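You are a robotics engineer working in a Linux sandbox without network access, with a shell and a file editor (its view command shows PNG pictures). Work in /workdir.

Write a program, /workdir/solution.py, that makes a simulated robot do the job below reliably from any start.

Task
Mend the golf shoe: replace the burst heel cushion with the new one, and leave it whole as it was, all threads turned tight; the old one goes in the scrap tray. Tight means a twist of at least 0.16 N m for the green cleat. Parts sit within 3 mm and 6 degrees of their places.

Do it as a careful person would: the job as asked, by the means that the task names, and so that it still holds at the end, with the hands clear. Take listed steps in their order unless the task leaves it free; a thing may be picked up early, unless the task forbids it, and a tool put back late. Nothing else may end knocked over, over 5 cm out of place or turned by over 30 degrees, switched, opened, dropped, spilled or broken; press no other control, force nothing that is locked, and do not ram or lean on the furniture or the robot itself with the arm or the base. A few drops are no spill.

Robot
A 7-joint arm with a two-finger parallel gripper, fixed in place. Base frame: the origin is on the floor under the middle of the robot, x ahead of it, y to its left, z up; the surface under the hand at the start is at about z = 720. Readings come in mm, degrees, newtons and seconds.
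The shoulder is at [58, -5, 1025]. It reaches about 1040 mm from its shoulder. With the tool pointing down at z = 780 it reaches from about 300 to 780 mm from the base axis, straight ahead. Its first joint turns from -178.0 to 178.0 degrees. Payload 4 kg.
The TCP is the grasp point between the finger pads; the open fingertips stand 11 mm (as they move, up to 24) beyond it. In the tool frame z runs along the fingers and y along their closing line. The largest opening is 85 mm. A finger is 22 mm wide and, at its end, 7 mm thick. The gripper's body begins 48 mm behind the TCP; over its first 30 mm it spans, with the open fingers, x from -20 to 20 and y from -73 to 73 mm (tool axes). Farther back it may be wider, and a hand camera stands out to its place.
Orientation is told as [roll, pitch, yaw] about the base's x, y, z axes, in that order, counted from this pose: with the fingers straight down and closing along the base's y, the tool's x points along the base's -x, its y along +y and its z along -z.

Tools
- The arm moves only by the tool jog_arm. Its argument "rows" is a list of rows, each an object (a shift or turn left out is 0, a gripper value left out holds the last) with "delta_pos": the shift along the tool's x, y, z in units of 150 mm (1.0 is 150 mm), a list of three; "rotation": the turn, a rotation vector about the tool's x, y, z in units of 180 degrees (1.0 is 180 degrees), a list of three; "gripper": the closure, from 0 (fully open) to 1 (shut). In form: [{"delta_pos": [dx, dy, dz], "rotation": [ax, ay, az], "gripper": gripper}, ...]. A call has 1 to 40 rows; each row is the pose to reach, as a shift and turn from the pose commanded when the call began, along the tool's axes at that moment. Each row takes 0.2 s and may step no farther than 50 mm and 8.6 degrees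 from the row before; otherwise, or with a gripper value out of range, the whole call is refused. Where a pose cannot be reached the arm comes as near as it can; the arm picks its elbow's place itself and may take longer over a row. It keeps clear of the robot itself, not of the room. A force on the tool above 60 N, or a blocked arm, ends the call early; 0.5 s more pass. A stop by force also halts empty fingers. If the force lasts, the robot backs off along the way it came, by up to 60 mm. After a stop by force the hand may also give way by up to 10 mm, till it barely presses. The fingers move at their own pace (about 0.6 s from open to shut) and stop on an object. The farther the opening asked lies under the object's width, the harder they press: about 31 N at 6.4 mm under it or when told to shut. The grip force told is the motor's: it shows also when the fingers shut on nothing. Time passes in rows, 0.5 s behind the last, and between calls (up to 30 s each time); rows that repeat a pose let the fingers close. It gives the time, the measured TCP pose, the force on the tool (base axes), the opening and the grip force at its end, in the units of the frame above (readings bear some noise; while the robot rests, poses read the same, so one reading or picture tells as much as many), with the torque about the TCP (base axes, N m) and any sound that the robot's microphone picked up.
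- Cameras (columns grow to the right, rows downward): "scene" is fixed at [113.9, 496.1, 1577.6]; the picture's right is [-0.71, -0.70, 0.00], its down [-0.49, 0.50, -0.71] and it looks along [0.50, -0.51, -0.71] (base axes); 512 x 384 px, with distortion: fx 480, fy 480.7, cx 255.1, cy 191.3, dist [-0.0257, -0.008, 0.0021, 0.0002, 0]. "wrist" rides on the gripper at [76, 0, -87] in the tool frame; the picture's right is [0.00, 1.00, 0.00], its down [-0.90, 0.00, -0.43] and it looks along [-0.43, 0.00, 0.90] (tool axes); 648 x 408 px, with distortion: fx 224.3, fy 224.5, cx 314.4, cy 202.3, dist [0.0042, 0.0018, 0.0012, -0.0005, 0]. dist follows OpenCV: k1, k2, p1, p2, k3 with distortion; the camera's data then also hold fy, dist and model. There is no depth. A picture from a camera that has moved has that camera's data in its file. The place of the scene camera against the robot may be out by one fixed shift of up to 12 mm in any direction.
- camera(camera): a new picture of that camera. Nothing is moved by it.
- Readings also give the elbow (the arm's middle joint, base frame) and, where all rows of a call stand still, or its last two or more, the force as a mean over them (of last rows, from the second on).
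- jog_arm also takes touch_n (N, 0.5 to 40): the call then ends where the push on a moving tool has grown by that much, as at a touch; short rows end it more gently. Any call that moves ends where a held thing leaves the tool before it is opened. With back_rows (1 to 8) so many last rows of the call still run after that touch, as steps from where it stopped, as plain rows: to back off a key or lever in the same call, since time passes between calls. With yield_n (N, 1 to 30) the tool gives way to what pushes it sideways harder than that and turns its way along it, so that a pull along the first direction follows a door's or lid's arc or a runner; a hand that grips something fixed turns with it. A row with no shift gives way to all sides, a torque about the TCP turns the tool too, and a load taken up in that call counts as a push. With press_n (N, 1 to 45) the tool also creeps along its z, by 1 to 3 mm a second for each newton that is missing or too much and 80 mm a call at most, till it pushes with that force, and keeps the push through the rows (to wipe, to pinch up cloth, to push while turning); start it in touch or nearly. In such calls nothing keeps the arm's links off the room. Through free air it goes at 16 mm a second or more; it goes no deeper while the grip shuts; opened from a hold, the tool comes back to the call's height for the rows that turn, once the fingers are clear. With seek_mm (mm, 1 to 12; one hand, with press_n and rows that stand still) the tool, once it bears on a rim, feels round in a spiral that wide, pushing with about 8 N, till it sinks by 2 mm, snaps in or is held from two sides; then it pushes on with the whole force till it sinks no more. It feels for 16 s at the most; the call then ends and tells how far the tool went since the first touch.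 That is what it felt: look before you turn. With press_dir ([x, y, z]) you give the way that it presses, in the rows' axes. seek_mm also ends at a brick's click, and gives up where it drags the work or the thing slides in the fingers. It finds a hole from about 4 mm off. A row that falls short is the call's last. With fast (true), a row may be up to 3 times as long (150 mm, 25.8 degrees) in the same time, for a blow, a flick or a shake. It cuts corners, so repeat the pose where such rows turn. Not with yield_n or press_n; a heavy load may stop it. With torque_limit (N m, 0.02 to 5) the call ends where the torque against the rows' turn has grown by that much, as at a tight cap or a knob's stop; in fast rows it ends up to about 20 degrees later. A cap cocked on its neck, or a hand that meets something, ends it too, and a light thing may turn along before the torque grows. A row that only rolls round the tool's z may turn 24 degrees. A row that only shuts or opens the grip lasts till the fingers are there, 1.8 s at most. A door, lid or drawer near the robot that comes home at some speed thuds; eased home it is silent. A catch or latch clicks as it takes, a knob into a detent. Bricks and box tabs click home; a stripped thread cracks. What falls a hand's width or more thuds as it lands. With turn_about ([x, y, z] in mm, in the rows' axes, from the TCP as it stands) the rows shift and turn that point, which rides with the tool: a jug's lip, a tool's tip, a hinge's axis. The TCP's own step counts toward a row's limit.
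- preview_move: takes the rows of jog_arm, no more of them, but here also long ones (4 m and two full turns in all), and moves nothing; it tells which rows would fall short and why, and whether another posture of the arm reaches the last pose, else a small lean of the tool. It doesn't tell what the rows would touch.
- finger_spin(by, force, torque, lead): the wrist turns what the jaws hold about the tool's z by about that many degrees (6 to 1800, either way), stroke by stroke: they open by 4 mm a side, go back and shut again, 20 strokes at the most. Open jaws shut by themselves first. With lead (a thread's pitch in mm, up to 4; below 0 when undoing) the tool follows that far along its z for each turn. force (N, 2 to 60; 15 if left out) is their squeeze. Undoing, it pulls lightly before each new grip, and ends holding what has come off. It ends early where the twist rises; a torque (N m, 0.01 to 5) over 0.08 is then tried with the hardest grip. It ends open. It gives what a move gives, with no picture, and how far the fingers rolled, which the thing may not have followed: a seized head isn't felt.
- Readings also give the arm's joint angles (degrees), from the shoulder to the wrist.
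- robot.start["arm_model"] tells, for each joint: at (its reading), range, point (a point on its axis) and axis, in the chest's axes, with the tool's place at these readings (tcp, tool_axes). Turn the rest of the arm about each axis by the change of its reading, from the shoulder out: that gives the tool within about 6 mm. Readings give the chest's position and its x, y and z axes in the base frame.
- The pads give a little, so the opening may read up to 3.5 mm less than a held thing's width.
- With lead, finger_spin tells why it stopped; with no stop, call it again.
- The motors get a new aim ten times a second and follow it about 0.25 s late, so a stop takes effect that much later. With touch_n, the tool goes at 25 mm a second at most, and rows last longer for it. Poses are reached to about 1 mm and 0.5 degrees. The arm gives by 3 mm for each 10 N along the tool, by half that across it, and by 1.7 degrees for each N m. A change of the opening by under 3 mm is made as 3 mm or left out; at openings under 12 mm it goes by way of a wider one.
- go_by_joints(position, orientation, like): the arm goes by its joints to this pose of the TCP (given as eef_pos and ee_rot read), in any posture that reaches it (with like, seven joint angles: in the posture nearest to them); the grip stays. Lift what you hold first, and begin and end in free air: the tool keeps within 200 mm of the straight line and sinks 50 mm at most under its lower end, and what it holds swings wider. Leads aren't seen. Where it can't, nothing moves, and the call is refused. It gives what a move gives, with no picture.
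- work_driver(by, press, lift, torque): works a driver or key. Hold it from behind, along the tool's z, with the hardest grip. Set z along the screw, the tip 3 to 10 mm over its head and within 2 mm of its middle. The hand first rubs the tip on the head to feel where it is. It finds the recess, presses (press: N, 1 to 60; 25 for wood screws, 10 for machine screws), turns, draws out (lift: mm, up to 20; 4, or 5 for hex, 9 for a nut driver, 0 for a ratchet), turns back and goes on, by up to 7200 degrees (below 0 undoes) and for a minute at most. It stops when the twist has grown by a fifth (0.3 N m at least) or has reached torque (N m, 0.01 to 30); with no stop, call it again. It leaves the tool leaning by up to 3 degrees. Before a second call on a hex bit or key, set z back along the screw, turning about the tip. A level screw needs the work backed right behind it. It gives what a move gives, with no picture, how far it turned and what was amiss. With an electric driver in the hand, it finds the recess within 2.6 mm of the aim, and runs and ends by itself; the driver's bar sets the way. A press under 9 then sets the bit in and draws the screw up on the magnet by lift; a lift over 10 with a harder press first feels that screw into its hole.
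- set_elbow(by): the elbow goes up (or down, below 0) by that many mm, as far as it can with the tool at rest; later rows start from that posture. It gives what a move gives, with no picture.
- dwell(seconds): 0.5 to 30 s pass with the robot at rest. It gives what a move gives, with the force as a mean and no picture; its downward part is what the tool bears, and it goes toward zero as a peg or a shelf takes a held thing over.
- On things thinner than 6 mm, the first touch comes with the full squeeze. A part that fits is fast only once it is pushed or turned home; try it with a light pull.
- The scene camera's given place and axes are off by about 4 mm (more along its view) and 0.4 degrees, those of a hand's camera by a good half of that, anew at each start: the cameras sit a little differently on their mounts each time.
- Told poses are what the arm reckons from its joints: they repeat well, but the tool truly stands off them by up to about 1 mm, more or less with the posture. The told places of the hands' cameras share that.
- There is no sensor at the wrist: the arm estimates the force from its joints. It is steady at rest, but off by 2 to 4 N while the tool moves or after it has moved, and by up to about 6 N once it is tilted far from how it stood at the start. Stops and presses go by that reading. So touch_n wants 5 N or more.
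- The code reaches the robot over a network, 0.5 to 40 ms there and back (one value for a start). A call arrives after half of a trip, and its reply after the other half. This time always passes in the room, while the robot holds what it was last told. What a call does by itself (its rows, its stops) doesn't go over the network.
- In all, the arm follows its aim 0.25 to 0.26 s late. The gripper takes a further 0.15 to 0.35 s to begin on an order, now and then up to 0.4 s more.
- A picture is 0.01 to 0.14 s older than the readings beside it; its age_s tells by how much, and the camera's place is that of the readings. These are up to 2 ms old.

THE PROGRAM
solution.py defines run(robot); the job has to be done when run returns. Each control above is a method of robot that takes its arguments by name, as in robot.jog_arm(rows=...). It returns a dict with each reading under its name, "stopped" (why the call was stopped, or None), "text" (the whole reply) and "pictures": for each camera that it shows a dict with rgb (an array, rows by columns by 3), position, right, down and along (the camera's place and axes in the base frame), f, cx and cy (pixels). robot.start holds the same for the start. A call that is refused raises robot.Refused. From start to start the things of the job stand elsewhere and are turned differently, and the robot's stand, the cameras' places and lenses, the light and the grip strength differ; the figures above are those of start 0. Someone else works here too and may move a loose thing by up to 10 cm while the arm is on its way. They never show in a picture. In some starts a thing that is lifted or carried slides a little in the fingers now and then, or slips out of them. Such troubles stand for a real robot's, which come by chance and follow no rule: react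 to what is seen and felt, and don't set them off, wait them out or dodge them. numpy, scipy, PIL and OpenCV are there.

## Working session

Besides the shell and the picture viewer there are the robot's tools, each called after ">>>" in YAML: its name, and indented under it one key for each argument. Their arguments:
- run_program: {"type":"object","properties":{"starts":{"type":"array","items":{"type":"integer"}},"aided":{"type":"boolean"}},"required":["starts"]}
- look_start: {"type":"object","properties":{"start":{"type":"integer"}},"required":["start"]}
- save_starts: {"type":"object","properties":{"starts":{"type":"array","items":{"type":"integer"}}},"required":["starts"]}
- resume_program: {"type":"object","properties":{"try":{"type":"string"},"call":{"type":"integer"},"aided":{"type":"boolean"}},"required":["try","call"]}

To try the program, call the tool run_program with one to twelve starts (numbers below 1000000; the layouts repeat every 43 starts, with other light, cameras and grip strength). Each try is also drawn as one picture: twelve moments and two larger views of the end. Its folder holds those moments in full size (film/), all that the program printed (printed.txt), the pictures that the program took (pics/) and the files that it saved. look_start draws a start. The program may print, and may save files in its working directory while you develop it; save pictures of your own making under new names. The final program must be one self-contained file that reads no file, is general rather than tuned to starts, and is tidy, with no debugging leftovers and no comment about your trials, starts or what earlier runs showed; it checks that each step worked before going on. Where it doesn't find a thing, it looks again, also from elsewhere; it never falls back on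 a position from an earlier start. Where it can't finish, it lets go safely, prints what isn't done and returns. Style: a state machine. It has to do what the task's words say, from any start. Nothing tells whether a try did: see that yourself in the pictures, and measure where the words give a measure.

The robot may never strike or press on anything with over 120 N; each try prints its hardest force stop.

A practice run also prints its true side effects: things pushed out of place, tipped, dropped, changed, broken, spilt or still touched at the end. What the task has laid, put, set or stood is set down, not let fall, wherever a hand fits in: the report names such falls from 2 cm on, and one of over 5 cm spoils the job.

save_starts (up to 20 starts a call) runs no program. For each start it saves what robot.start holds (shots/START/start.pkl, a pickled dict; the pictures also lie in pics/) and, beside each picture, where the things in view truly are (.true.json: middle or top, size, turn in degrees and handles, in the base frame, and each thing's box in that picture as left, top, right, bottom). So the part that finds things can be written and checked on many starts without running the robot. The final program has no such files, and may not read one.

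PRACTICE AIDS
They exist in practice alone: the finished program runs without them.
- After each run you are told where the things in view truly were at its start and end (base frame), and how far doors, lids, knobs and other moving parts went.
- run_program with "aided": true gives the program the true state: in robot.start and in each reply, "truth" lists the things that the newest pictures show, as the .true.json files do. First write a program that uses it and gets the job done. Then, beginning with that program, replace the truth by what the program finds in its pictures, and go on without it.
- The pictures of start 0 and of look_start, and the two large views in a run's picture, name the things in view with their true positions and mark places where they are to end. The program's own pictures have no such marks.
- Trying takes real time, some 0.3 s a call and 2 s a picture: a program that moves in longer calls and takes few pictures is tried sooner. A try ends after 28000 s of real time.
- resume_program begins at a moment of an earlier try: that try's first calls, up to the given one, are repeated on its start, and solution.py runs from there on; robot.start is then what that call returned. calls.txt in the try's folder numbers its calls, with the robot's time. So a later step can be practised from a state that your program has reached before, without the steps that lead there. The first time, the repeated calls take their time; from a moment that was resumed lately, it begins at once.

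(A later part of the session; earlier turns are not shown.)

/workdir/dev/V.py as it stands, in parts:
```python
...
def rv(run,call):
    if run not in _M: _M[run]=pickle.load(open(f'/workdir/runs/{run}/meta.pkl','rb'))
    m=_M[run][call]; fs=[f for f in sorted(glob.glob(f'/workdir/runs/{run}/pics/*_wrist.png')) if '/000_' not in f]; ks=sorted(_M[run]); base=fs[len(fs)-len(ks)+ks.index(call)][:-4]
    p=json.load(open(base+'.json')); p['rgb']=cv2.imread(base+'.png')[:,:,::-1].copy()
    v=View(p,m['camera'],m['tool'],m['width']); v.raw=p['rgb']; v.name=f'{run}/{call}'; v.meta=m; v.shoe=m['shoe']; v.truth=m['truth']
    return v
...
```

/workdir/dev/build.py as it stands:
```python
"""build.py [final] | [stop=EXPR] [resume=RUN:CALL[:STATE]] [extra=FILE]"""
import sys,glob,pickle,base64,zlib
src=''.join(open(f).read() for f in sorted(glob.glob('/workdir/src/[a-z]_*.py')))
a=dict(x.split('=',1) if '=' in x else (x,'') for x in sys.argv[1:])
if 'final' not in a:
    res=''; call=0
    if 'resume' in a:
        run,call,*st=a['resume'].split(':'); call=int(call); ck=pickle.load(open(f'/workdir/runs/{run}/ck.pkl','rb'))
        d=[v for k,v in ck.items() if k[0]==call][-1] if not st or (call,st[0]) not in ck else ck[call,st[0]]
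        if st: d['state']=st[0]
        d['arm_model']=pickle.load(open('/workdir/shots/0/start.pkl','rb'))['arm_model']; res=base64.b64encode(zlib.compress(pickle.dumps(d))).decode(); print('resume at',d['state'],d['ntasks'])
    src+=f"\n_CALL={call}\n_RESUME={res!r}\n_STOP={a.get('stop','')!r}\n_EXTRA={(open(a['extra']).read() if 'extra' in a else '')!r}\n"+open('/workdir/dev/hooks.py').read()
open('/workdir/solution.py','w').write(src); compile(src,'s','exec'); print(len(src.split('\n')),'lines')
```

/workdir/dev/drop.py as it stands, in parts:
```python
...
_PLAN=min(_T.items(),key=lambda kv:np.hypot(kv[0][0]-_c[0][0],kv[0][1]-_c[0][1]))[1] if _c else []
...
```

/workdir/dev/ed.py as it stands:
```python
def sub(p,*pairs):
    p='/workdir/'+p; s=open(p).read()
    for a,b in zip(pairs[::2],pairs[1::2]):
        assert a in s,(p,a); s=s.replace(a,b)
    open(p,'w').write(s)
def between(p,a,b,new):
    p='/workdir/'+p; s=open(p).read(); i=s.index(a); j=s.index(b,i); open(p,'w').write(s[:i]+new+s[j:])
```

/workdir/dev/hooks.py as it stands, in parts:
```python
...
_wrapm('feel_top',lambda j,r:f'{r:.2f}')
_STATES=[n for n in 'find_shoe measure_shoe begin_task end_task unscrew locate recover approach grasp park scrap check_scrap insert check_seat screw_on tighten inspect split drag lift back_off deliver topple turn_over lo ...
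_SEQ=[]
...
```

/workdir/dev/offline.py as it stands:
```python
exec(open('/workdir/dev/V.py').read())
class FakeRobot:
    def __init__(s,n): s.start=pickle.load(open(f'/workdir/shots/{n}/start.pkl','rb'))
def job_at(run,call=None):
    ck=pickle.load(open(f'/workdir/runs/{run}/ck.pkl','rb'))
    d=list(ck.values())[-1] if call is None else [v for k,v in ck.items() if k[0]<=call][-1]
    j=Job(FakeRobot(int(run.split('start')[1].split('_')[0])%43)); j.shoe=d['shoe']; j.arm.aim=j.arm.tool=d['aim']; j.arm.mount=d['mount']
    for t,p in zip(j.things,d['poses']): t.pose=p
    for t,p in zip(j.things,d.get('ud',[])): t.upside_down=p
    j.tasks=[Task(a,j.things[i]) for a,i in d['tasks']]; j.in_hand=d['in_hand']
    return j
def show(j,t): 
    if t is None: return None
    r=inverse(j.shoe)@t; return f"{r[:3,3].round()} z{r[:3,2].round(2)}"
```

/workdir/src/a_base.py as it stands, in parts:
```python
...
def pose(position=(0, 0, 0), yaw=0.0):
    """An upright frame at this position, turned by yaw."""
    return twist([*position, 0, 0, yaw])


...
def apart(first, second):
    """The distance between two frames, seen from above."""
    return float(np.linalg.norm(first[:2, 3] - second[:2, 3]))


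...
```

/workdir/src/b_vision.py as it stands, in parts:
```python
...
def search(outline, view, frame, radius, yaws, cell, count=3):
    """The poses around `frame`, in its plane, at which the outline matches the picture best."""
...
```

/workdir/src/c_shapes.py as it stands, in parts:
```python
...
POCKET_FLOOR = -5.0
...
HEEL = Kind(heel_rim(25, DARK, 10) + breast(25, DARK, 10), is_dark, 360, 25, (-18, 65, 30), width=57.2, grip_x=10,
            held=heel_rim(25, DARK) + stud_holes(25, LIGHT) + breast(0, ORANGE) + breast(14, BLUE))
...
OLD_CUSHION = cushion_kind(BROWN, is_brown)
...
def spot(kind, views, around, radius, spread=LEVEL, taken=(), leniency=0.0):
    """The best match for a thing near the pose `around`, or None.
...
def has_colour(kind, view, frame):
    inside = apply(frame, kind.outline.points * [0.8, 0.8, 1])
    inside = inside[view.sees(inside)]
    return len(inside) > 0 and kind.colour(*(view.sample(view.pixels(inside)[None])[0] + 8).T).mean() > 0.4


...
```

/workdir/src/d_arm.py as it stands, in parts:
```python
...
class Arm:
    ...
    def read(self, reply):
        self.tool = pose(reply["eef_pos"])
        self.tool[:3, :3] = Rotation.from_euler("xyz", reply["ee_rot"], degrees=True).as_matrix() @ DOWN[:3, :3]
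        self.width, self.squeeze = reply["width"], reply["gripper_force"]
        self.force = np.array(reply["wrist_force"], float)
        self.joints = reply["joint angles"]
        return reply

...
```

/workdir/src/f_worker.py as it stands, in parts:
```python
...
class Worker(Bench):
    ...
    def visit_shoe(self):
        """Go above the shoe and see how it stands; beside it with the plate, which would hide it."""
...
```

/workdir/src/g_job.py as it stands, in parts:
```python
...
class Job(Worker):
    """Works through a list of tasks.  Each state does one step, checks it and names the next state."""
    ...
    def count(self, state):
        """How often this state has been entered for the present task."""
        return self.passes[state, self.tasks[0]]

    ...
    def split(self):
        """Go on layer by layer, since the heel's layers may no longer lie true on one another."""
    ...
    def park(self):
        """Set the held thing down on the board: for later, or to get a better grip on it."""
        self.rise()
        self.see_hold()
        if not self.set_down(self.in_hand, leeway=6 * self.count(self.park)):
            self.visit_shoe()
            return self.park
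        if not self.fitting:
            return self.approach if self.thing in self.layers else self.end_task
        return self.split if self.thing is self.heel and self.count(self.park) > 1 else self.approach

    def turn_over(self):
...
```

>>> run_program:
  starts: [861,868,869,870,872,873,876,880,882,40,41,42]

```text
start 861: the program ran to its end; ended at 772 s after 282 calls; force stops 0; side effects: none; picture: runs/030_start861/film.png
truly, at the start (base frame, mm): new cushion middle [609.0, -248.0, 738.0], turned 176.0 degrees; orange heel wedge middle [634.0, 16.0, 868.0], turned -90.0 degrees; grey shank plate middle [634.0, -6.0, 881.0], turned -90.0 degrees; black heel tread middle [634.0, 16.0, 882.0], turned -90.0 degrees; green cleat middle [612.0, -100.0, 882.0], turned -90.0 degrees; green cleat middle [650.0, -100.0, 882.0], turned -90.0 degrees; green cleat middle [631.0, -142.0, 882.0], turned -90.0 degrees; green cleat middle [633.0, 46.0, 892.0], turned -90.0 degrees; green cleat middle [633.0, -16.0, 892.0], turned -90.0 degrees; scrap tray top [658.0, 250.0, 734.0], turned -90.0 degrees
truly, at the end (base frame, mm): orange heel wedge middle [634.0, 15.0, 868.0], turned -90.0 degrees; grey shank plate middle [634.0, -7.0, 881.0], turned -90.0 degrees; black heel tread middle [634.0, 15.0, 882.0], turned -90.0 degrees; green cleat middle [612.0, -100.0, 882.0], turned -90.0 degrees; green cleat middle [650.0, -100.0, 882.0], turned -90.0 degrees; green cleat middle [631.0, -142.0, 882.0], turned -90.0 degrees; green cleat middle [633.0, 46.0, 892.0], turned -79.0 degrees; green cleat middle [633.0, -16.0, 892.0], turned 94.0 degrees; burst heel cushion middle [659.0, 250.0, 742.0], turned -90.0 degrees; scrap tray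 top [658.0, 250.0, 734.0], turned -90.0 degrees; golf shoe middle [633.0, -49.0, 813.0], turned -90.0 degrees; golf shoe board middle [598.0, -50.0, 725.0], turned -90.0 degrees; scrap tray middle [658.0, 250.0, 742.0], turned -90.0 degrees; leaflet middle [865.0, -339.0, 853.0], turned -91.0 degrees
The shoe is mended, and the burst cushion lies in the scrap tray.

start 868: the program ran to its end; ended at 747 s after 277 calls; force stops 0; side effects: none; picture: runs/030_start868/film.png
truly, at the start (base frame, mm): new cushion middle [652.0, -316.0, 738.0], turned -105.0 degrees; orange heel wedge middle [684.0, -34.0, 868.0], turned -90.0 degrees; grey shank plate middle [684.0, -56.0, 881.0], turned -90.0 degrees; black heel tread middle [684.0, -34.0, 882.0], turned -90.0 degrees; green cleat middle [662.0, -150.0, 882.0], turned -90.0 degrees; green cleat middle [700.0, -150.0, 882.0], turned -90.0 degrees; green cleat middle [681.0, -192.0, 882.0], turned -90.0 degrees; green cleat middle [683.0, -4.0, 892.0], turned -90.0 degrees; green cleat middle [683.0, -66.0, 892.0], turned -90.0 degrees; scrap tray top [708.0, 200.0, 734.0], turned -90.0 degrees
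truly, at the end (base frame, mm): orange heel wedge middle [684.0, -35.0, 868.0], turned -90.0 degrees; grey shank plate middle [684.0, -57.0, 881.0], turned -90.0 degrees; black heel tread middle [684.0, -35.0, 882.0], turned -90.0 degrees; green cleat middle [662.0, -150.0, 882.0], turned -90.0 degrees; green cleat middle [700.0, -150.0, 882.0], turned -90.0 degrees; green cleat middle [681.0, -192.0, 882.0], turned -90.0 degrees; green cleat middle [683.0, -4.0, 892.0], turned -89.0 degrees; green cleat middle [683.0, -66.0, 892.0], turned -116.0 degrees; burst heel cushion middle [709.0, 199.0, 742.0], turned -89.0 degrees; scrap tray top [708.0, 200.0, 734.0], turned -90.0 degrees; golf shoe middle [683.0, -99.0, 813.0], turned -90.0 degrees; golf shoe board middle [648.0, -100.0, 725.0], turned -90.0 degrees; scrap tray middle [708.0, 200.0, 742.0], turned -90.0 degrees; leaflet middle [912.0, -368.0, 853.0], turned -89.0 degrees
The shoe is mended, and the burst cushion lies in the scrap tray.

start 869: the program ran to its end; ended at 764 s after 315 calls; force stops 0; side effects: none; picture: runs/030_start869/film.png
truly, at the start (base frame, mm): new cushion middle [586.0, -391.0, 738.0], turned 103.0 degrees; orange heel wedge middle [634.0, -134.0, 868.0], turned -90.0 degrees; grey shank plate middle [634.0, -156.0, 881.0], turned -90.0 degrees; black heel tread middle [634.0, -134.0, 882.0], turned -90.0 degrees; green cleat middle [612.0, -250.0, 882.0], turned -90.0 degrees; green cleat middle [650.0, -250.0, 882.0], turned -90.0 degrees; green cleat middle [631.0, -292.0, 882.0], turned -90.0 degrees; green cleat middle [633.0, -104.0, 892.0], turned -90.0 degrees; green cleat middle [633.0, -166.0, 892.0], turned -90.0 degrees; scrap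 tray top [658.0, 100.0, 734.0], turned -90.0 degrees
truly, at the end (base frame, mm): orange heel wedge middle [634.0, -135.0, 868.0], turned -90.0 degrees; grey shank plate middle [634.0, -156.0, 881.0], turned -90.0 degrees; black heel tread middle [634.0, -135.0, 882.0], turned -90.0 degrees; green cleat middle [612.0, -250.0, 882.0], turned -90.0 degrees; green cleat middle [650.0, -250.0, 882.0], turned -90.0 degrees; green cleat middle [631.0, -292.0, 882.0], turned -90.0 degrees; green cleat middle [633.0, -104.0, 892.0], turned -128.0 degrees; green cleat middle [633.0, -166.0, 892.0], turned -132.0 degrees; burst heel cushion middle [659.0, 101.0, 742.0], turned -90.0 degrees; scrap tray top [658.0, 100.0, 734.0], turned -90.0 degrees; golf shoe middle [633.0, -199.0, 813.0], turned -90.0 degrees; golf shoe board middle [598.0, -200.0, 725.0], turned -90.0 degrees; scrap tray middle [658.0, 100.0, 742.0], turned -90.0 degrees; leaflet middle [882.0, -441.0, 853.0], turned -88.0 degrees
The shoe is mended, and the burst cushion lies in the scrap tray.

start 870: the program ran to its end; ended at 773 s after 293 calls; force stops 0; side effects: none; picture: runs/030_start870/film.png
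truly, at the start (base frame, mm): new cushion middle [664.0, -374.0, 738.0], turned -148.0 degrees; orange heel wedge middle [634.0, -84.0, 868.0], turned -90.0 degrees; grey shank plate middle [634.0, -106.0, 881.0], turned -90.0 degrees; black heel tread middle [634.0, -84.0, 882.0], turned -90.0 degrees; green cleat middle [612.0, -200.0, 882.0], turned -90.0 degrees; green cleat middle [650.0, -200.0, 882.0], turned -90.0 degrees; green cleat middle [631.0, -242.0, 882.0], turned -90.0 degrees; green cleat middle [633.0, -54.0, 892.0], turned -90.0 degrees; green cleat middle [633.0, -116.0, 892.0], turned -90.0 degrees; scrap tray top [658.0, 150.0, 734.0], turned -90.0 degrees; golf shoe middle [633.0, -149.0, 813.0], turned -90.0 degrees; golf shoe board middle [598.0, -150.0, 725.0], turned -90.0 degrees
truly, at the end (base frame, mm): orange heel wedge middle [635.0, -84.0, 868.0], turned -90.0 degrees; grey shank plate middle [635.0, -106.0, 881.0], turned -90.0 degrees; black heel tread middle [635.0, -84.0, 882.0], turned -90.0 degrees; green cleat middle [612.0, -200.0, 882.0], turned -90.0 degrees; green cleat middle [650.0, -200.0, 882.0], turned -90.0 degrees; green cleat middle [631.0, -242.0, 882.0], turned -90.0 degrees; green cleat middle [633.0, -54.0, 892.0], turned -88.0 degrees; green cleat middle [633.0, -116.0, 892.0], turned -128.0 degrees; burst heel cushion middle [658.0, 150.0, 742.0], turned -90.0 degrees; scrap tray top [658.0, 150.0, 734.0], turned -90.0 degrees; golf shoe middle [633.0, -149.0, 813.0], turned -90.0 degrees; golf shoe board middle [598.0, -150.0, 725.0], turned -90.0 degrees; scrap tray middle [658.0, 150.0, 742.0], turned -90.0 degrees; leaflet middle [877.0, -416.0, 853.0], turned -87.0 degrees
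The shoe is mended, and the burst cushion lies in the scrap tray.

start 872: the program ran to its end; ended at 2204 s after 1038 calls; force stops 0; side effects: none; picture: runs/030_start872/film.png
truly, at the start (base frame, mm): new cushion middle [582.0, -325.0, 738.0], turned 177.0 degrees; orange heel wedge middle [634.0, -84.0, 868.0], turned -90.0 degrees; grey shank plate middle [634.0, -106.0, 881.0], turned -90.0 degrees; black heel tread middle [634.0, -84.0, 882.0], turned -90.0 degrees; green cleat middle [612.0, -200.0, 882.0], turned -90.0 degrees; green cleat middle [650.0, -200.0, 882.0], turned -90.0 degrees; green cleat middle [631.0, -242.0, 882.0], turned -90.0 degrees; green cleat middle [633.0, -54.0, 892.0], turned -90.0 degrees; green cleat middle [633.0, -116.0, 892.0], turned -90.0 degrees; scrap tray top [658.0, 150.0, 734.0], turned -90.0 degrees
truly, at the end (base frame, mm): new cushion middle [582.0, -325.0, 738.0], turned 177.0 degrees; orange heel wedge middle [634.0, -85.0, 868.0], turned -90.0 degrees; grey shank plate middle [633.0, -106.0, 881.0], turned -90.0 degrees; black heel tread middle [505.0, -117.0, 734.0], turned -92.0 degrees; green cleat middle [612.0, -200.0, 882.0], turned -90.0 degrees; green cleat middle [650.0, -200.0, 882.0], turned -90.0 degrees; green cleat middle [631.0, -242.0, 882.0], turned -90.0 degrees; green cleat middle [503.0, 136.0, 736.0], turned -46.0 degrees; green cleat middle [504.0, -33.0, 736.0], turned -91.0 degrees; scrap tray top [658.0, 150.0, 734.0], turned -90.0 degrees
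Stopped: no headway in the state 'locate'.
Not done: scrap the burst cushion.
Not done: fit the new cushion.
Not done: fit the heel's three layers.
Not done: fit the front heel cleat.
Not done: fit the rear heel cleat.
Not done: tighten the front heel cleat.
Not done: tighten the rear heel cleat.
Not done: look in the tray for the burst cushion.
Not done: look over the heel's three layers.

start 873: the program ran to its end; ended at 768 s after 301 calls; force stops 0; side effects: none; picture: runs/030_start873/film.png
truly, at the start (base frame, mm): new cushion middle [636.0, -122.0, 738.0], turned 19.0 degrees; orange heel wedge middle [634.0, 116.0, 868.0], turned -90.0 degrees; grey shank plate middle [634.0, 94.0, 881.0], turned -90.0 degrees; black heel tread middle [634.0, 116.0, 882.0], turned -90.0 degrees; green cleat middle [612.0, 0.0, 882.0], turned -90.0 degrees; green cleat middle [650.0, 0.0, 882.0], turned -90.0 degrees; green cleat middle [631.0, -42.0, 882.0], turned -90.0 degrees; green cleat middle [633.0, 146.0, 892.0], turned -90.0 degrees; green cleat middle [633.0, 84.0, 892.0], turned -90.0 degrees; scrap tray top [658.0, 350.0, 734.0], turned -90.0 degrees
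truly, at the end (base frame, mm): orange heel wedge middle [634.0, 116.0, 868.0], turned -90.0 degrees; grey shank plate middle [634.0, 94.0, 881.0], turned -90.0 degrees; black heel tread middle [634.0, 116.0, 882.0], turned -90.0 degrees; green cleat middle [612.0, 0.0, 882.0], turned -90.0 degrees; green cleat middle [650.0, 0.0, 882.0], turned -90.0 degrees; green cleat middle [631.0, -42.0, 882.0], turned -90.0 degrees; green cleat middle [633.0, 146.0, 892.0], turned -88.0 degrees; green cleat middle [633.0, 84.0, 892.0], turned -77.0 degrees; burst heel cushion middle [658.0, 352.0, 742.0], turned -90.0 degrees; scrap tray top [658.0, 350.0, 734.0], turned -90.0 degrees; golf shoe middle [633.0, 51.0, 813.0], turned -90.0 degrees; golf shoe board middle [598.0, 50.0, 725.0], turned -90.0 degrees; scrap tray middle [658.0, 350.0, 742.0], turned -90.0 degrees; leaflet middle [875.0, -242.0, 853.0], turned -90.0 degrees
The shoe is mended, and the burst cushion lies in the scrap tray.

start 876: the program ran to its end; ended at 808 s after 330 calls; force stops 0; side effects: none; picture: runs/030_start876/film.png
truly, at the start (base frame, mm): new cushion middle [575.0, -242.0, 738.0], turned -122.0 degrees; orange heel wedge middle [634.0, 16.0, 868.0], turned -90.0 degrees; grey shank plate middle [634.0, -6.0, 881.0], turned -90.0 degrees; black heel tread middle [634.0, 16.0, 882.0], turned -90.0 degrees; green cleat middle [612.0, -100.0, 882.0], turned -90.0 degrees; green cleat middle [650.0, -100.0, 882.0], turned -90.0 degrees; green cleat middle [631.0, -142.0, 882.0], turned -90.0 degrees; green cleat middle [633.0, 46.0, 892.0], turned -90.0 degrees; green cleat middle [633.0, -16.0, 892.0], turned -90.0 degrees; scrap tray top [658.0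, 250.0, 734.0], turned -90.0 degrees; scrap tray middle [658.0, 250.0, 742.0], turned -90.0 degrees; golf shoe middle [633.0, -49.0, 813.0], turned -90.0 degrees
truly, at the end (base frame, mm): orange heel wedge middle [635.0, 15.0, 868.0], turned -90.0 degrees; grey shank plate middle [635.0, -6.0, 881.0], turned -90.0 degrees; black heel tread middle [635.0, 15.0, 882.0], turned -90.0 degrees; green cleat middle [612.0, -100.0, 882.0], turned -90.0 degrees; green cleat middle [650.0, -100.0, 882.0], turned -90.0 degrees; green cleat middle [631.0, -142.0, 882.0], turned -90.0 degrees; green cleat middle [633.0, 46.0, 892.0], turned -75.0 degrees; green cleat middle [633.0, -16.0, 892.0], turned -80.0 degrees; burst heel cushion middle [658.0, 250.0, 742.0], turned -90.0 degrees; scrap tray top [658.0, 250.0, 734.0], turned -90.0 degrees; golf shoe middle [633.0, -49.0, 813.0], turned -90.0 degrees; golf shoe board middle [598.0, -50.0, 725.0], turned -90.0 degrees; scrap tray middle [658.0, 250.0, 742.0], turned -90.0 degrees; leaflet middle [868.0, -345.0, 853.0], turned -92.0 degrees
The shoe is mended, and the burst cushion lies in the scrap tray.

start 880: the program ran to its end; ended at 729 s after 280 calls; force stops 0; side effects: none; picture: runs/030_start880/film.png
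truly, at the start (base frame, mm): new cushion middle [637.0, -353.0, 738.0], turned -176.0 degrees; orange heel wedge middle [634.0, -84.0, 868.0], turned -90.0 degrees; grey shank plate middle [634.0, -106.0, 881.0], turned -90.0 degrees; black heel tread middle [634.0, -84.0, 882.0], turned -90.0 degrees; green cleat middle [612.0, -200.0, 882.0], turned -90.0 degrees; green cleat middle [650.0, -200.0, 882.0], turned -90.0 degrees; green cleat middle [631.0, -242.0, 882.0], turned -90.0 degrees; green cleat middle [633.0, -54.0, 892.0], turned -90.0 degrees; green cleat middle [633.0, -116.0, 892.0], turned -90.0 degrees; scrap tray top [658.0, 150.0, 734.0], turned -90.0 degrees; golf shoe middle [633.0, -149.0, 813.0], turned -90.0 degrees; golf shoe board middle [598.0, -150.0, 725.0], turned -90.0 degrees
truly, at the end (base frame, mm): orange heel wedge middle [635.0, -85.0, 868.0], turned -90.0 degrees; grey shank plate middle [635.0, -106.0, 881.0], turned -90.0 degrees; black heel tread middle [635.0, -85.0, 882.0], turned -90.0 degrees; green cleat middle [612.0, -200.0, 882.0], turned -90.0 degrees; green cleat middle [650.0, -200.0, 882.0], turned -90.0 degrees; green cleat middle [631.0, -242.0, 882.0], turned -90.0 degrees; green cleat middle [633.0, -54.0, 892.0], turned -91.0 degrees; green cleat middle [633.0, -116.0, 892.0], turned -129.0 degrees; burst heel cushion middle [658.0, 150.0, 742.0], turned -90.0 degrees; scrap tray top [658.0, 150.0, 734.0], turned -90.0 degrees; golf shoe middle [633.0, -149.0, 813.0], turned -90.0 degrees; golf shoe board middle [598.0, -150.0, 725.0], turned -90.0 degrees; scrap tray middle [658.0, 150.0, 742.0], turned -90.0 degrees; leaflet middle [877.0, -451.0, 853.0], turned -92.0 degrees
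The shoe is mended, and the burst cushion lies in the scrap tray.

start 882: the program ran to its end; ended at 782 s after 299 calls; force stops 0; side effects: none; picture: runs/030_start882/film.png
truly, at the start (base frame, mm): new cushion middle [700.0, -117.0, 738.0], turned 55.0 degrees; orange heel wedge middle [634.0, 116.0, 868.0], turned -90.0 degrees; grey shank plate middle [634.0, 94.0, 881.0], turned -90.0 degrees; black heel tread middle [634.0, 116.0, 882.0], turned -90.0 degrees; green cleat middle [612.0, 0.0, 882.0], turned -90.0 degrees; green cleat middle [650.0, 0.0, 882.0], turned -90.0 degrees; green cleat middle [631.0, -42.0, 882.0], turned -90.0 degrees; green cleat middle [633.0, 146.0, 892.0], turned -90.0 degrees; green cleat middle [633.0, 84.0, 892.0], turned -90.0 degrees; scrap tray top [658.0, 350.0, 734.0], turned -90.0 degrees
truly, at the end (base frame, mm): orange heel wedge middle [634.0, 115.0, 868.0], turned -90.0 degrees; grey shank plate middle [634.0, 94.0, 881.0], turned -90.0 degrees; black heel tread middle [634.0, 115.0, 882.0], turned -90.0 degrees; green cleat middle [612.0, 0.0, 882.0], turned -90.0 degrees; green cleat middle [650.0, 0.0, 882.0], turned -90.0 degrees; green cleat middle [631.0, -42.0, 882.0], turned -90.0 degrees; green cleat middle [633.0, 146.0, 892.0], turned -79.0 degrees; green cleat middle [633.0, 84.0, 892.0], turned -76.0 degrees; burst heel cushion middle [658.0, 351.0, 742.0], turned -90.0 degrees; scrap tray top [658.0, 350.0, 734.0], turned -90.0 degrees; golf shoe middle [633.0, 51.0, 813.0], turned -90.0 degrees; golf shoe board middle [598.0, 50.0, 725.0], turned -90.0 degrees; scrap tray middle [658.0, 350.0, 742.0], turned -90.0 degrees; leaflet middle [871.0, -180.0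, 853.0], turned -88.0 degrees
The shoe is mended, and the burst cushion lies in the scrap tray.

start 40: the program ran to its end; ended at 744 s after 280 calls; force stops 0; side effects: none; picture: runs/030_start40/film.png
truly, at the start (base frame, mm): new cushion middle [610.0, -274.0, 738.0], turned -15.0 degrees; orange heel wedge middle [684.0, -34.0, 868.0], turned -90.0 degrees; grey shank plate middle [684.0, -56.0, 881.0], turned -90.0 degrees; black heel tread middle [684.0, -34.0, 882.0], turned -90.0 degrees; green cleat middle [662.0, -150.0, 882.0], turned -90.0 degrees; green cleat middle [700.0, -150.0, 882.0], turned -90.0 degrees; green cleat middle [681.0, -192.0, 882.0], turned -90.0 degrees; green cleat middle [683.0, -4.0, 892.0], turned -90.0 degrees; green cleat middle [683.0, -66.0, 892.0], turned -90.0 degrees; scrap tray top [708.0, 200.0, 734.0], turned -90.0 degrees
truly, at the end (base frame, mm): orange heel wedge middle [685.0, -35.0, 868.0], turned -90.0 degrees; grey shank plate middle [685.0, -56.0, 881.0], turned -90.0 degrees; black heel tread middle [685.0, -35.0, 882.0], turned -90.0 degrees; green cleat middle [662.0, -150.0, 882.0], turned -90.0 degrees; green cleat middle [700.0, -150.0, 882.0], turned -90.0 degrees; green cleat middle [681.0, -192.0, 882.0], turned -90.0 degrees; green cleat middle [683.0, -4.0, 892.0], turned -106.0 degrees; green cleat middle [683.0, -66.0, 892.0], turned -127.0 degrees; burst heel cushion middle [708.0, 201.0, 742.0], turned -90.0 degrees; scrap tray top [708.0, 200.0, 734.0], turned -90.0 degrees; golf shoe middle [683.0, -99.0, 813.0], turned -90.0 degrees; golf shoe board middle [648.0, -100.0, 725.0], turned -90.0 degrees; scrap tray middle [708.0, 200.0, 742.0],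 turned -90.0 degrees; leaflet middle [926.0, -392.0, 853.0], turned -88.0 degrees
The shoe is mended, and the burst cushion lies in the scrap tray.

start 41: the program ran to its end; ended at 775 s after 311 calls; force stops 0; side effects: none; picture: runs/030_start41/film.png
truly, at the start (base frame, mm): new cushion middle [573.0, -212.0, 738.0], turned 28.0 degrees; orange heel wedge middle [634.0, 16.0, 868.0], turned -90.0 degrees; grey shank plate middle [634.0, -6.0, 881.0], turned -90.0 degrees; black heel tread middle [634.0, 16.0, 882.0], turned -90.0 degrees; green cleat middle [612.0, -100.0, 882.0], turned -90.0 degrees; green cleat middle [650.0, -100.0, 882.0], turned -90.0 degrees; green cleat middle [631.0, -142.0, 882.0], turned -90.0 degrees; green cleat middle [633.0, 46.0, 892.0], turned -90.0 degrees; green cleat middle [633.0, -16.0, 892.0], turned -90.0 degrees; scrap tray top [658.0, 250.0, 734.0], turned -90.0 degrees
truly, at the end (base frame, mm): orange heel wedge middle [635.0, 16.0, 868.0], turned -90.0 degrees; grey shank plate middle [635.0, -6.0, 881.0], turned -90.0 degrees; black heel tread middle [635.0, 16.0, 882.0], turned -90.0 degrees; green cleat middle [612.0, -100.0, 882.0], turned -90.0 degrees; green cleat middle [650.0, -100.0, 882.0], turned -90.0 degrees; green cleat middle [631.0, -142.0, 882.0], turned -90.0 degrees; green cleat middle [633.0, 46.0, 892.0], turned -90.0 degrees; green cleat middle [633.0, -16.0, 892.0], turned -79.0 degrees; burst heel cushion middle [659.0, 252.0, 742.0], turned -89.0 degrees; scrap tray top [658.0, 250.0, 734.0], turned -90.0 degrees; golf shoe middle [633.0, -49.0, 813.0], turned -90.0 degrees; golf shoe board middle [598.0, -50.0, 725.0], turned -90.0 degrees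; scrap tray middle [658.0, 250.0, 742.0], turned -90.0 degrees; leaflet middle [870.0, -353.0, 853.0], turned -91.0 degrees
The shoe is mended, and the burst cushion lies in the scrap tray.

start 42: the program ran to its end; ended at 877 s after 366 calls; force stops 0; side effects: none; picture: runs/030_start42/film.png
truly, at the start (base frame, mm): new cushion middle [734.0, -124.0, 738.0], turned 113.0 degrees; orange heel wedge middle [634.0, -84.0, 868.0], turned -90.0 degrees; grey shank plate middle [634.0, -106.0, 881.0], turned -90.0 degrees; black heel tread middle [634.0, -84.0, 882.0], turned -90.0 degrees; green cleat middle [612.0, -200.0, 882.0], turned -90.0 degrees; green cleat middle [650.0, -200.0, 882.0], turned -90.0 degrees; green cleat middle [631.0, -242.0, 882.0], turned -90.0 degrees; green cleat middle [633.0, -54.0, 892.0], turned -90.0 degrees; green cleat middle [633.0, -116.0, 892.0], turned -90.0 degrees; scrap tray top [658.0, 150.0, 734.0], turned -90.0 degrees
truly, at the end (base frame, mm): orange heel wedge middle [635.0, -85.0, 868.0], turned -90.0 degrees; grey shank plate middle [635.0, -106.0, 881.0], turned -90.0 degrees; black heel tread middle [635.0, -85.0, 882.0], turned -91.0 degrees; green cleat middle [612.0, -200.0, 882.0], turned -90.0 degrees; green cleat middle [650.0, -200.0, 882.0], turned -90.0 degrees; green cleat middle [631.0, -242.0, 882.0], turned -90.0 degrees; green cleat middle [633.0, -54.0, 892.0], turned -77.0 degrees; green cleat middle [633.0, -116.0, 892.0], turned -127.0 degrees; burst heel cushion middle [658.0, 150.0, 742.0], turned -90.0 degrees; scrap tray top [658.0, 150.0, 734.0], turned -90.0 degrees; golf shoe middle [633.0, -149.0, 813.0], turned -90.0 degrees; golf shoe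 board middle [598.0, -150.0, 725.0], turned -90.0 degrees; scrap tray middle [658.0, 150.0, 742.0], turned -90.0 degrees; leaflet middle [869.0, -439.0, 853.0], turned -88.0 degrees
The shoe is mended, and the burst cushion lies in the scrap tray.
```

```bash
cd /workdir; ls runs/030_start872 | head; sed -n 1,3p runs/030_start872/calls.txt | cut -c1-300; sed -n 60,112p runs/030_start872/calls.txt | cut -c1-200; ls runs/030_start872/pics | head -70 | tr '\n' ' '
```

```text
calls.txt
film
film.png
pics
printed.txt
solution.py
1 6.7 s go_by_joints
2 6.8 s camera
3 10.5 s jog_arm
60 281.8 s jog_arm
61 281.8 s camera
62 283.1 s jog_arm
63 284.1 s jog_arm
64 285.0 s jog_arm
65 285.0 s camera
66 286.0 s jog_arm
67 286.0 s camera
68 286.8 s jog_arm
69 288.7 s jog_arm
70 288.8 s camera
71 290.0 s jog_arm
72 292.4 s jog_arm
73 293.3 s jog_arm
74 293.3 s camera
75 294.7 s jog_arm
76 296.8 s jog_arm
77 298.6 s jog_arm
78 299.9 s jog_arm
79 301.1 s jog_arm
80 302.2 s jog_arm
81 303.9 s jog_arm
82 305.2 s jog_arm
83 305.9 s jog_arm
84 305.9 s camera
85 307.4 s jog_arm
86 308.3 s jog_arm
87 309.4 s jog_arm
88 309.5 s camera
89 310.4 s jog_arm
90 310.5 s camera
91 311.6 s jog_arm
92 312.6 s jog_arm
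93 313.3 s jog_arm
94 313.4 s camera
95 316.2 s jog_arm
96 316.2 s camera
97 319.7 s jog_arm
98 319.8 s camera
99 323.7 s jog_arm
100 323.8 s camera
101 327.4 s jog_arm
102 327.5 s camera
103 332.0 s jog_arm
104 332.0 s camera
105 336.6 s jog_arm
106 336.6 s camera
107 339.8 s jog_arm
108 339.8 s camera
109 342.7 s jog_arm
110 342.7 s camera
111 347.0 s jog_arm
112 347.1 s camera
000_scene.json 000_scene.png 000_wrist.json 000_wrist.png 003_wrist.json 003_wrist.png 005_wrist.json 005_wrist.png 008_wrist.json 008_wrist.png 010_wrist.json 010_wrist.png 012_wrist.json 012_wrist.png 024_wrist.json 024_wrist.png 026_wrist.json 026_wrist.png 029_wrist.json 029_wrist.png 031_wrist.json 031_wrist.png 035_wrist.json 035_wrist.png 041_wrist.json 041_wrist.png 054_wrist.json 054_wrist.png 057_wrist.json 057_wrist.png 063_wrist.json 063_wrist.png 075_wrist.json 075_wrist.png 079_wrist.json 079_wrist.png 081_wrist.json 081_wrist.png 084_wrist.json 084_wrist.png 089_wrist.json 089_wrist.png 1000_wrist.json 1000_wrist.png 1002_wrist.json 1002_wrist.png 1004_wrist.json 1004_wrist.png 1007_wrist.json 1007_wrist.png 1009_wrist.json 1009_wrist.png 100_wrist.json 100_wrist.png 1011_wrist.json 1011_wrist.png 1013_wrist.json 1013_wrist.png 1015_wrist.json 1015_wrist.png 1017_wrist.json 1017_wrist.png 1019_wrist.json 1019_wrist.png 1021_wrist.json 1021_wrist.png 1023_wrist.json 1023_wrist.png 1025_wrist.json 1025_wrist.png 
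```

View /workdir/runs/030_start872/film.png

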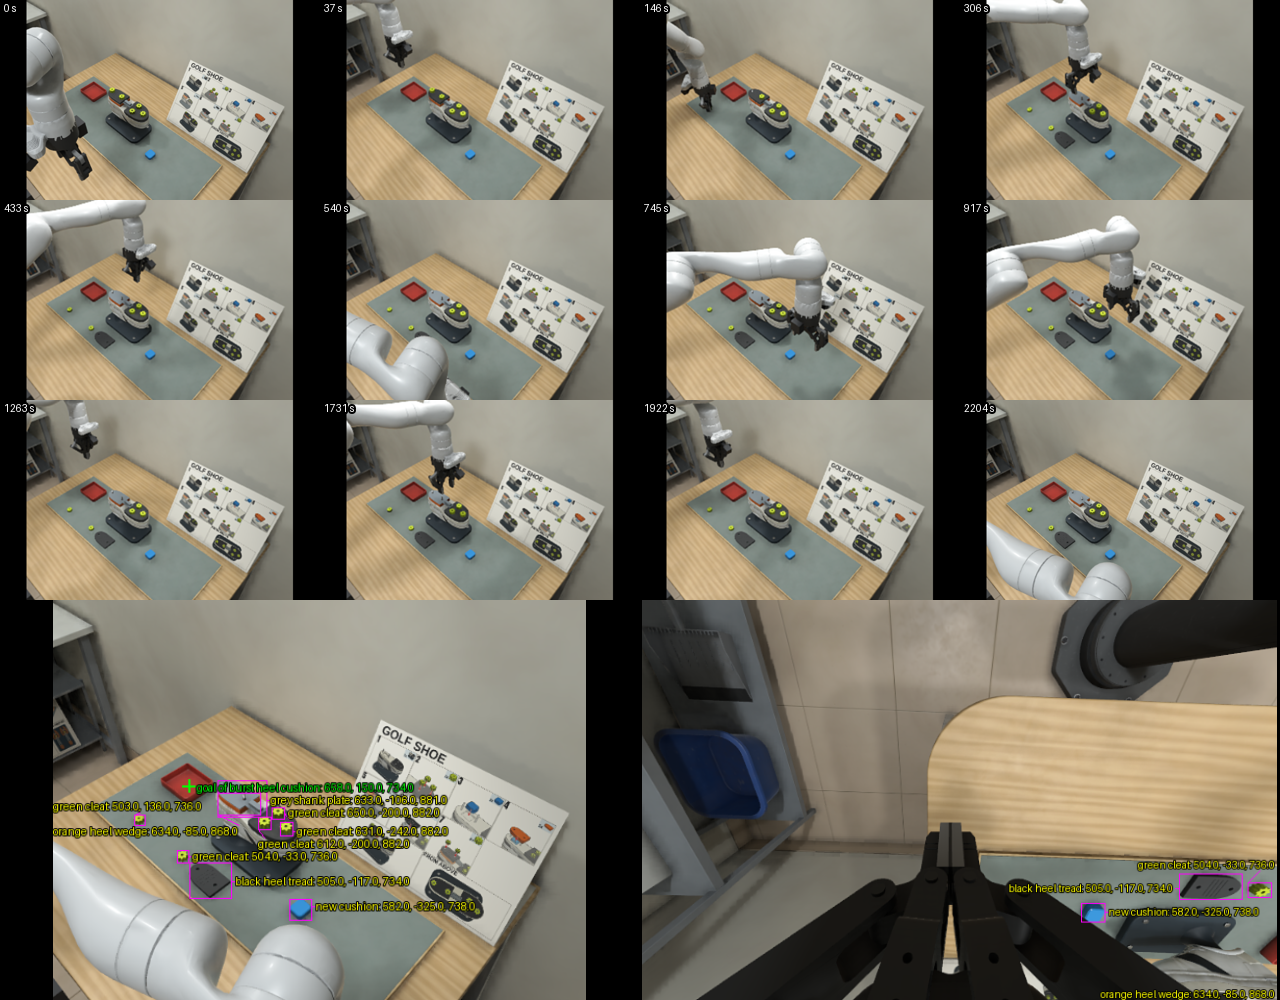

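```bash
cd /workdir; sed -n 50,61p runs/030_start872/calls.txt; ls runs/030_start872/pics | grep -E "^(0[6-9].|1[01].)_wrist.png" | tr '\n' ' '; python3 - <<'EOF'
import cv2,numpy as np,glob
fs=[f for f in sorted(glob.glob('/workdir/runs/030_start872/pics/*_wrist.png'),key=lambda f:int(f.split('/')[-1].split('_')[0])) if 74<int(f.split('/')[-1].split('_')[0])<118][:9]
ims=[]
for f in fs:
    im=cv2.imread(f); cv2.putText(im,f.split('/')[-1],(4,16),0,.6,(0,0,255),2); ims.append(im)
while len(ims)%3: ims.append(np.zeros_like(ims[0]))
cv2.imwrite('/tmp/a.png',np.vstack([np.hstack(ims[i:i+3]) for i in range(0,len(ims),3)]))
EOF
```

```text
50 261.6 s camera
51 264.9 s jog_arm
52 267.0 s jog_arm
53 268.8 s jog_arm
54 270.4 s jog_arm
55 271.6 s jog_arm
56 272.7 s jog_arm
57 274.4 s jog_arm
58 278.9 s jog_arm
59 281.0 s jog_arm
60 281.8 s jog_arm
61 281.8 s camera
063_wrist.png 075_wrist.png 079_wrist.png 081_wrist.png 084_wrist.png 089_wrist.png 100_wrist.png 104_wrist.png 106_wrist.png 110_wrist.png 112_wrist.png 114_wrist.png 117_wrist.png 119_wrist.png 
```

View /tmp/a.png

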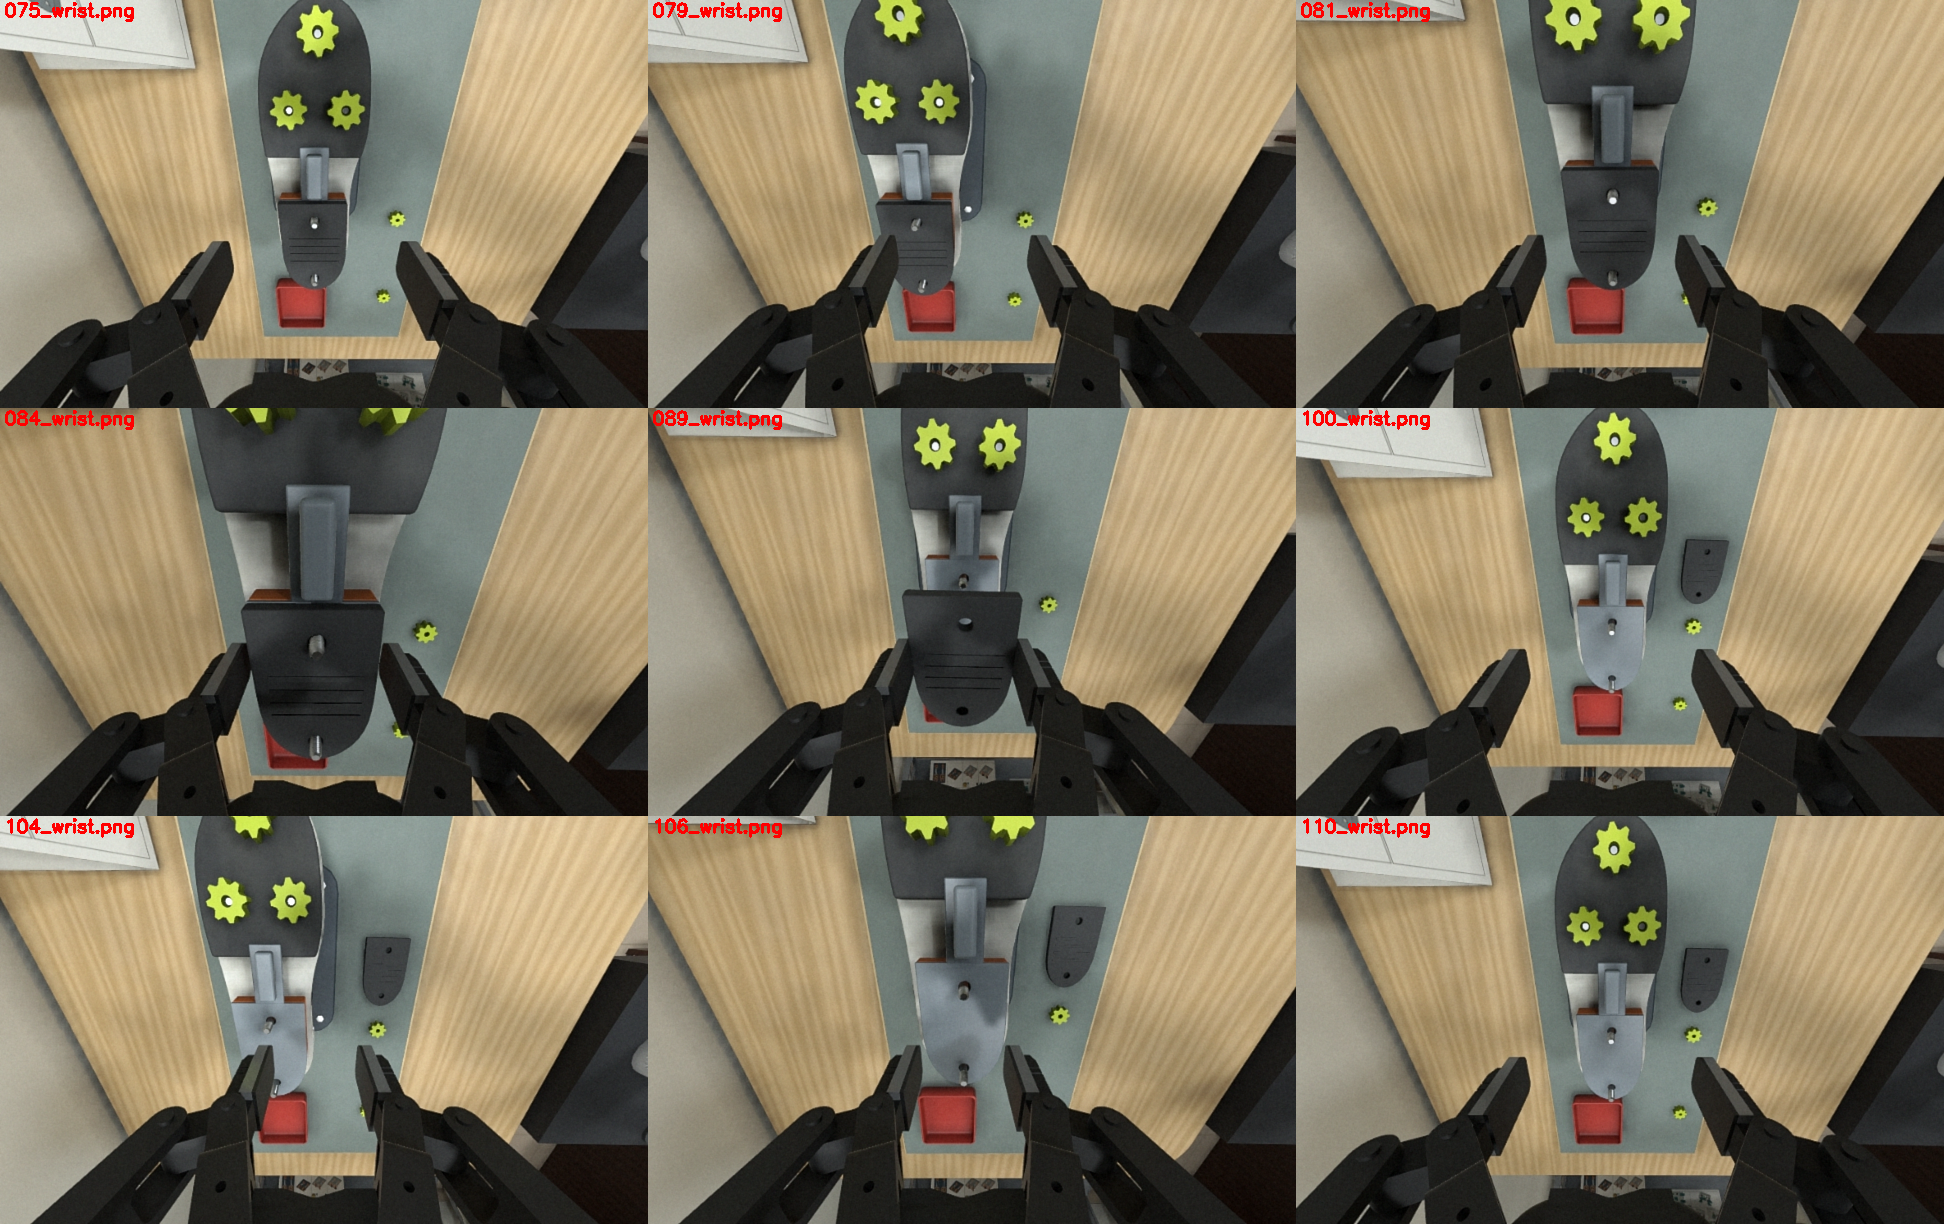

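```bash
cd /workdir; cat > /tmp/t.py <<'EOF'
exec(open('/workdir/dev/offline.py').read())
import re
out=[]
for f in sorted(glob.glob('runs/02[1-9]*/log.txt')):
    run=f.split('/')[1]; L=open(f).read()
    m=re.search(r'== begin_task the burst cushion.*?\n(.*?)== ',L,re.S)
    if not m: continue
    cs=re.findall(r'(\d+) picture',m.group(1))
    if not cs: continue
    try: v=rv(run,int(cs[-1]))
    except Exception as e: continue
    home=v.shoe@pose((0,0,POCKET_FLOOR))
    fit=spot(OLD_CUSHION,[v],home,3,leniency=0.3)
    out.append((round(fit.support,2) if fit else 0,round(apart(fit.pose,home),1) if fit else 0,has_colour(OLD_CUSHION,v,home),run))
out.sort(); print(len(out)); print(out[:12]); print(max(o[1] for o in out), sum(o[2] for o in out))
# negative cases: wedge or plate still on the shoe
for f in sorted(glob.glob('runs/0*/log.txt')):
    run=f.split('/')[1]; L=open(f).read()
    for m in re.finditer(r'== (?:insert|locate) the (shank plate|heel wedge|heel tread).*?\n(.*?)== ',L,re.S):
        cs=re.findall(r'(\d+) picture\n *watch_shoe True',m.group(2))
        if not cs: continue
        try: v=rv(run,int(cs[-1]))
        except Exception: continue
        if not v.truth: continue
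        w=[t for t in v.truth if 'wedge' in t['name'] and 'centre' in t]
        if not w or abs(w[0]['centre'][2]-868)>2 or v.width<60: continue
        home=v.shoe@pose((0,0,POCKET_FLOOR)); fit=spot(OLD_CUSHION,[v],home,3,leniency=0.3)
        print(run,cs[-1],m.group(1),fit and round(fit.support,2),has_colour(OLD_CUSHION,v,home))
EOF
python3 /tmp/t.py
```

```text
69
[(0.77, 0.9, np.True_, '024_start31'), (0.78, 0.2, np.True_, '025_start17'), (0.78, 0.5, np.True_, '028_start31'), (0.8, 0.5, np.True_, '025_start31'), (0.8, 0.5, np.True_, '028_start17'), (0.81, 0.4, np.True_, '024_start3'), (0.86, 0.6, np.True_, '022_start3'), (0.86, 0.7, np.True_, '022_start31'), (0.88, 0.4, np.True_, '027_start430'), (0.89, 0.2, np.True_, '027_start16'), (0.89, 0.3, np.True_, '021_start61'), (0.89, 0.3, np.True_, '022_start16')]
1.5 69
018_start31 311 shank plate None True
018_start31 326 shank plate None True
019_start31 267 shank plate None True
019_start31 282 shank plate None True
019_start31 297 shank plate None True
019_start31 314 shank plate None True
019_start31 329 shank plate None True
019_start8 330 shank plate None True
025_start17 421 shank plate None True
025_start17 499 shank plate None True
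025_start17 654 shank plate None True
029_start10 753 shank plate None True
```

```bash
cd /workdir; cat > /tmp/e.py <<'EOF'
exec(open('/workdir/dev/ed.py').read())
sub('src/g_job.py',
'''        if not self.fitting:
            return self.approach if self.thing in self.layers else self.end_task
        return self.split if self.thing is self.heel and self.count(self.park) > 1 else self.approach
''','''        if self.thing is not self.heel:
            return self.approach if self.fitting or self.thing in self.layers else self.end_task
        if not self.fitting:
            return self.check_bare
        return self.split if self.count(self.park) > 1 else self.approach

    def check_bare(self):
        """See by the burst cushion that no layer of the heel has stayed behind."""
        view = self.visit_shoe()
        return self.end_task if spot(OLD_CUSHION, [view], self.old.pose, 3) else self.split
''')
sub('dev/hooks.py',"postpone tip_over'","postpone tip_over check_bare'")
EOF
python3 /tmp/e.py
python3 dev/mkdrop.py 1:set/TREAD/- 5:fit/TREAD/- 13:set/TREAD/- 28:fit/TREAD/- 10:set/TREAD/- 22:fit/TREAD/- 12: 2:fit/new/z60 4:unscrew/front/y-60 9:scrap/burst/x-60 >/dev/null
cat >> dev/drop.py <<'EOF'
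def _grasp(self,_f=Job.grasp):
    for p in _PLAN:
        if p[1]=='TREAD' and self.thing is self.heel and p[0] in self.tasks[0].action:
            _PLAN.remove(p); _SEQ.append('TREADONLY'); keep=HEEL.tips; HEEL.tips=18.5
            try: r=_f(self)
            finally: HEEL.tips=keep
            if self.held: self.in_hand=self.in_hand@pose((0,0,15.5))
            return r
    return _f(self)
_grasp.__name__='grasp'; Job.grasp=_grasp
EOF
python3 dev/build.py extra=dev/drop.py "stop=name=='begin_task' and n<=6"
```

```text
1778 lines
```

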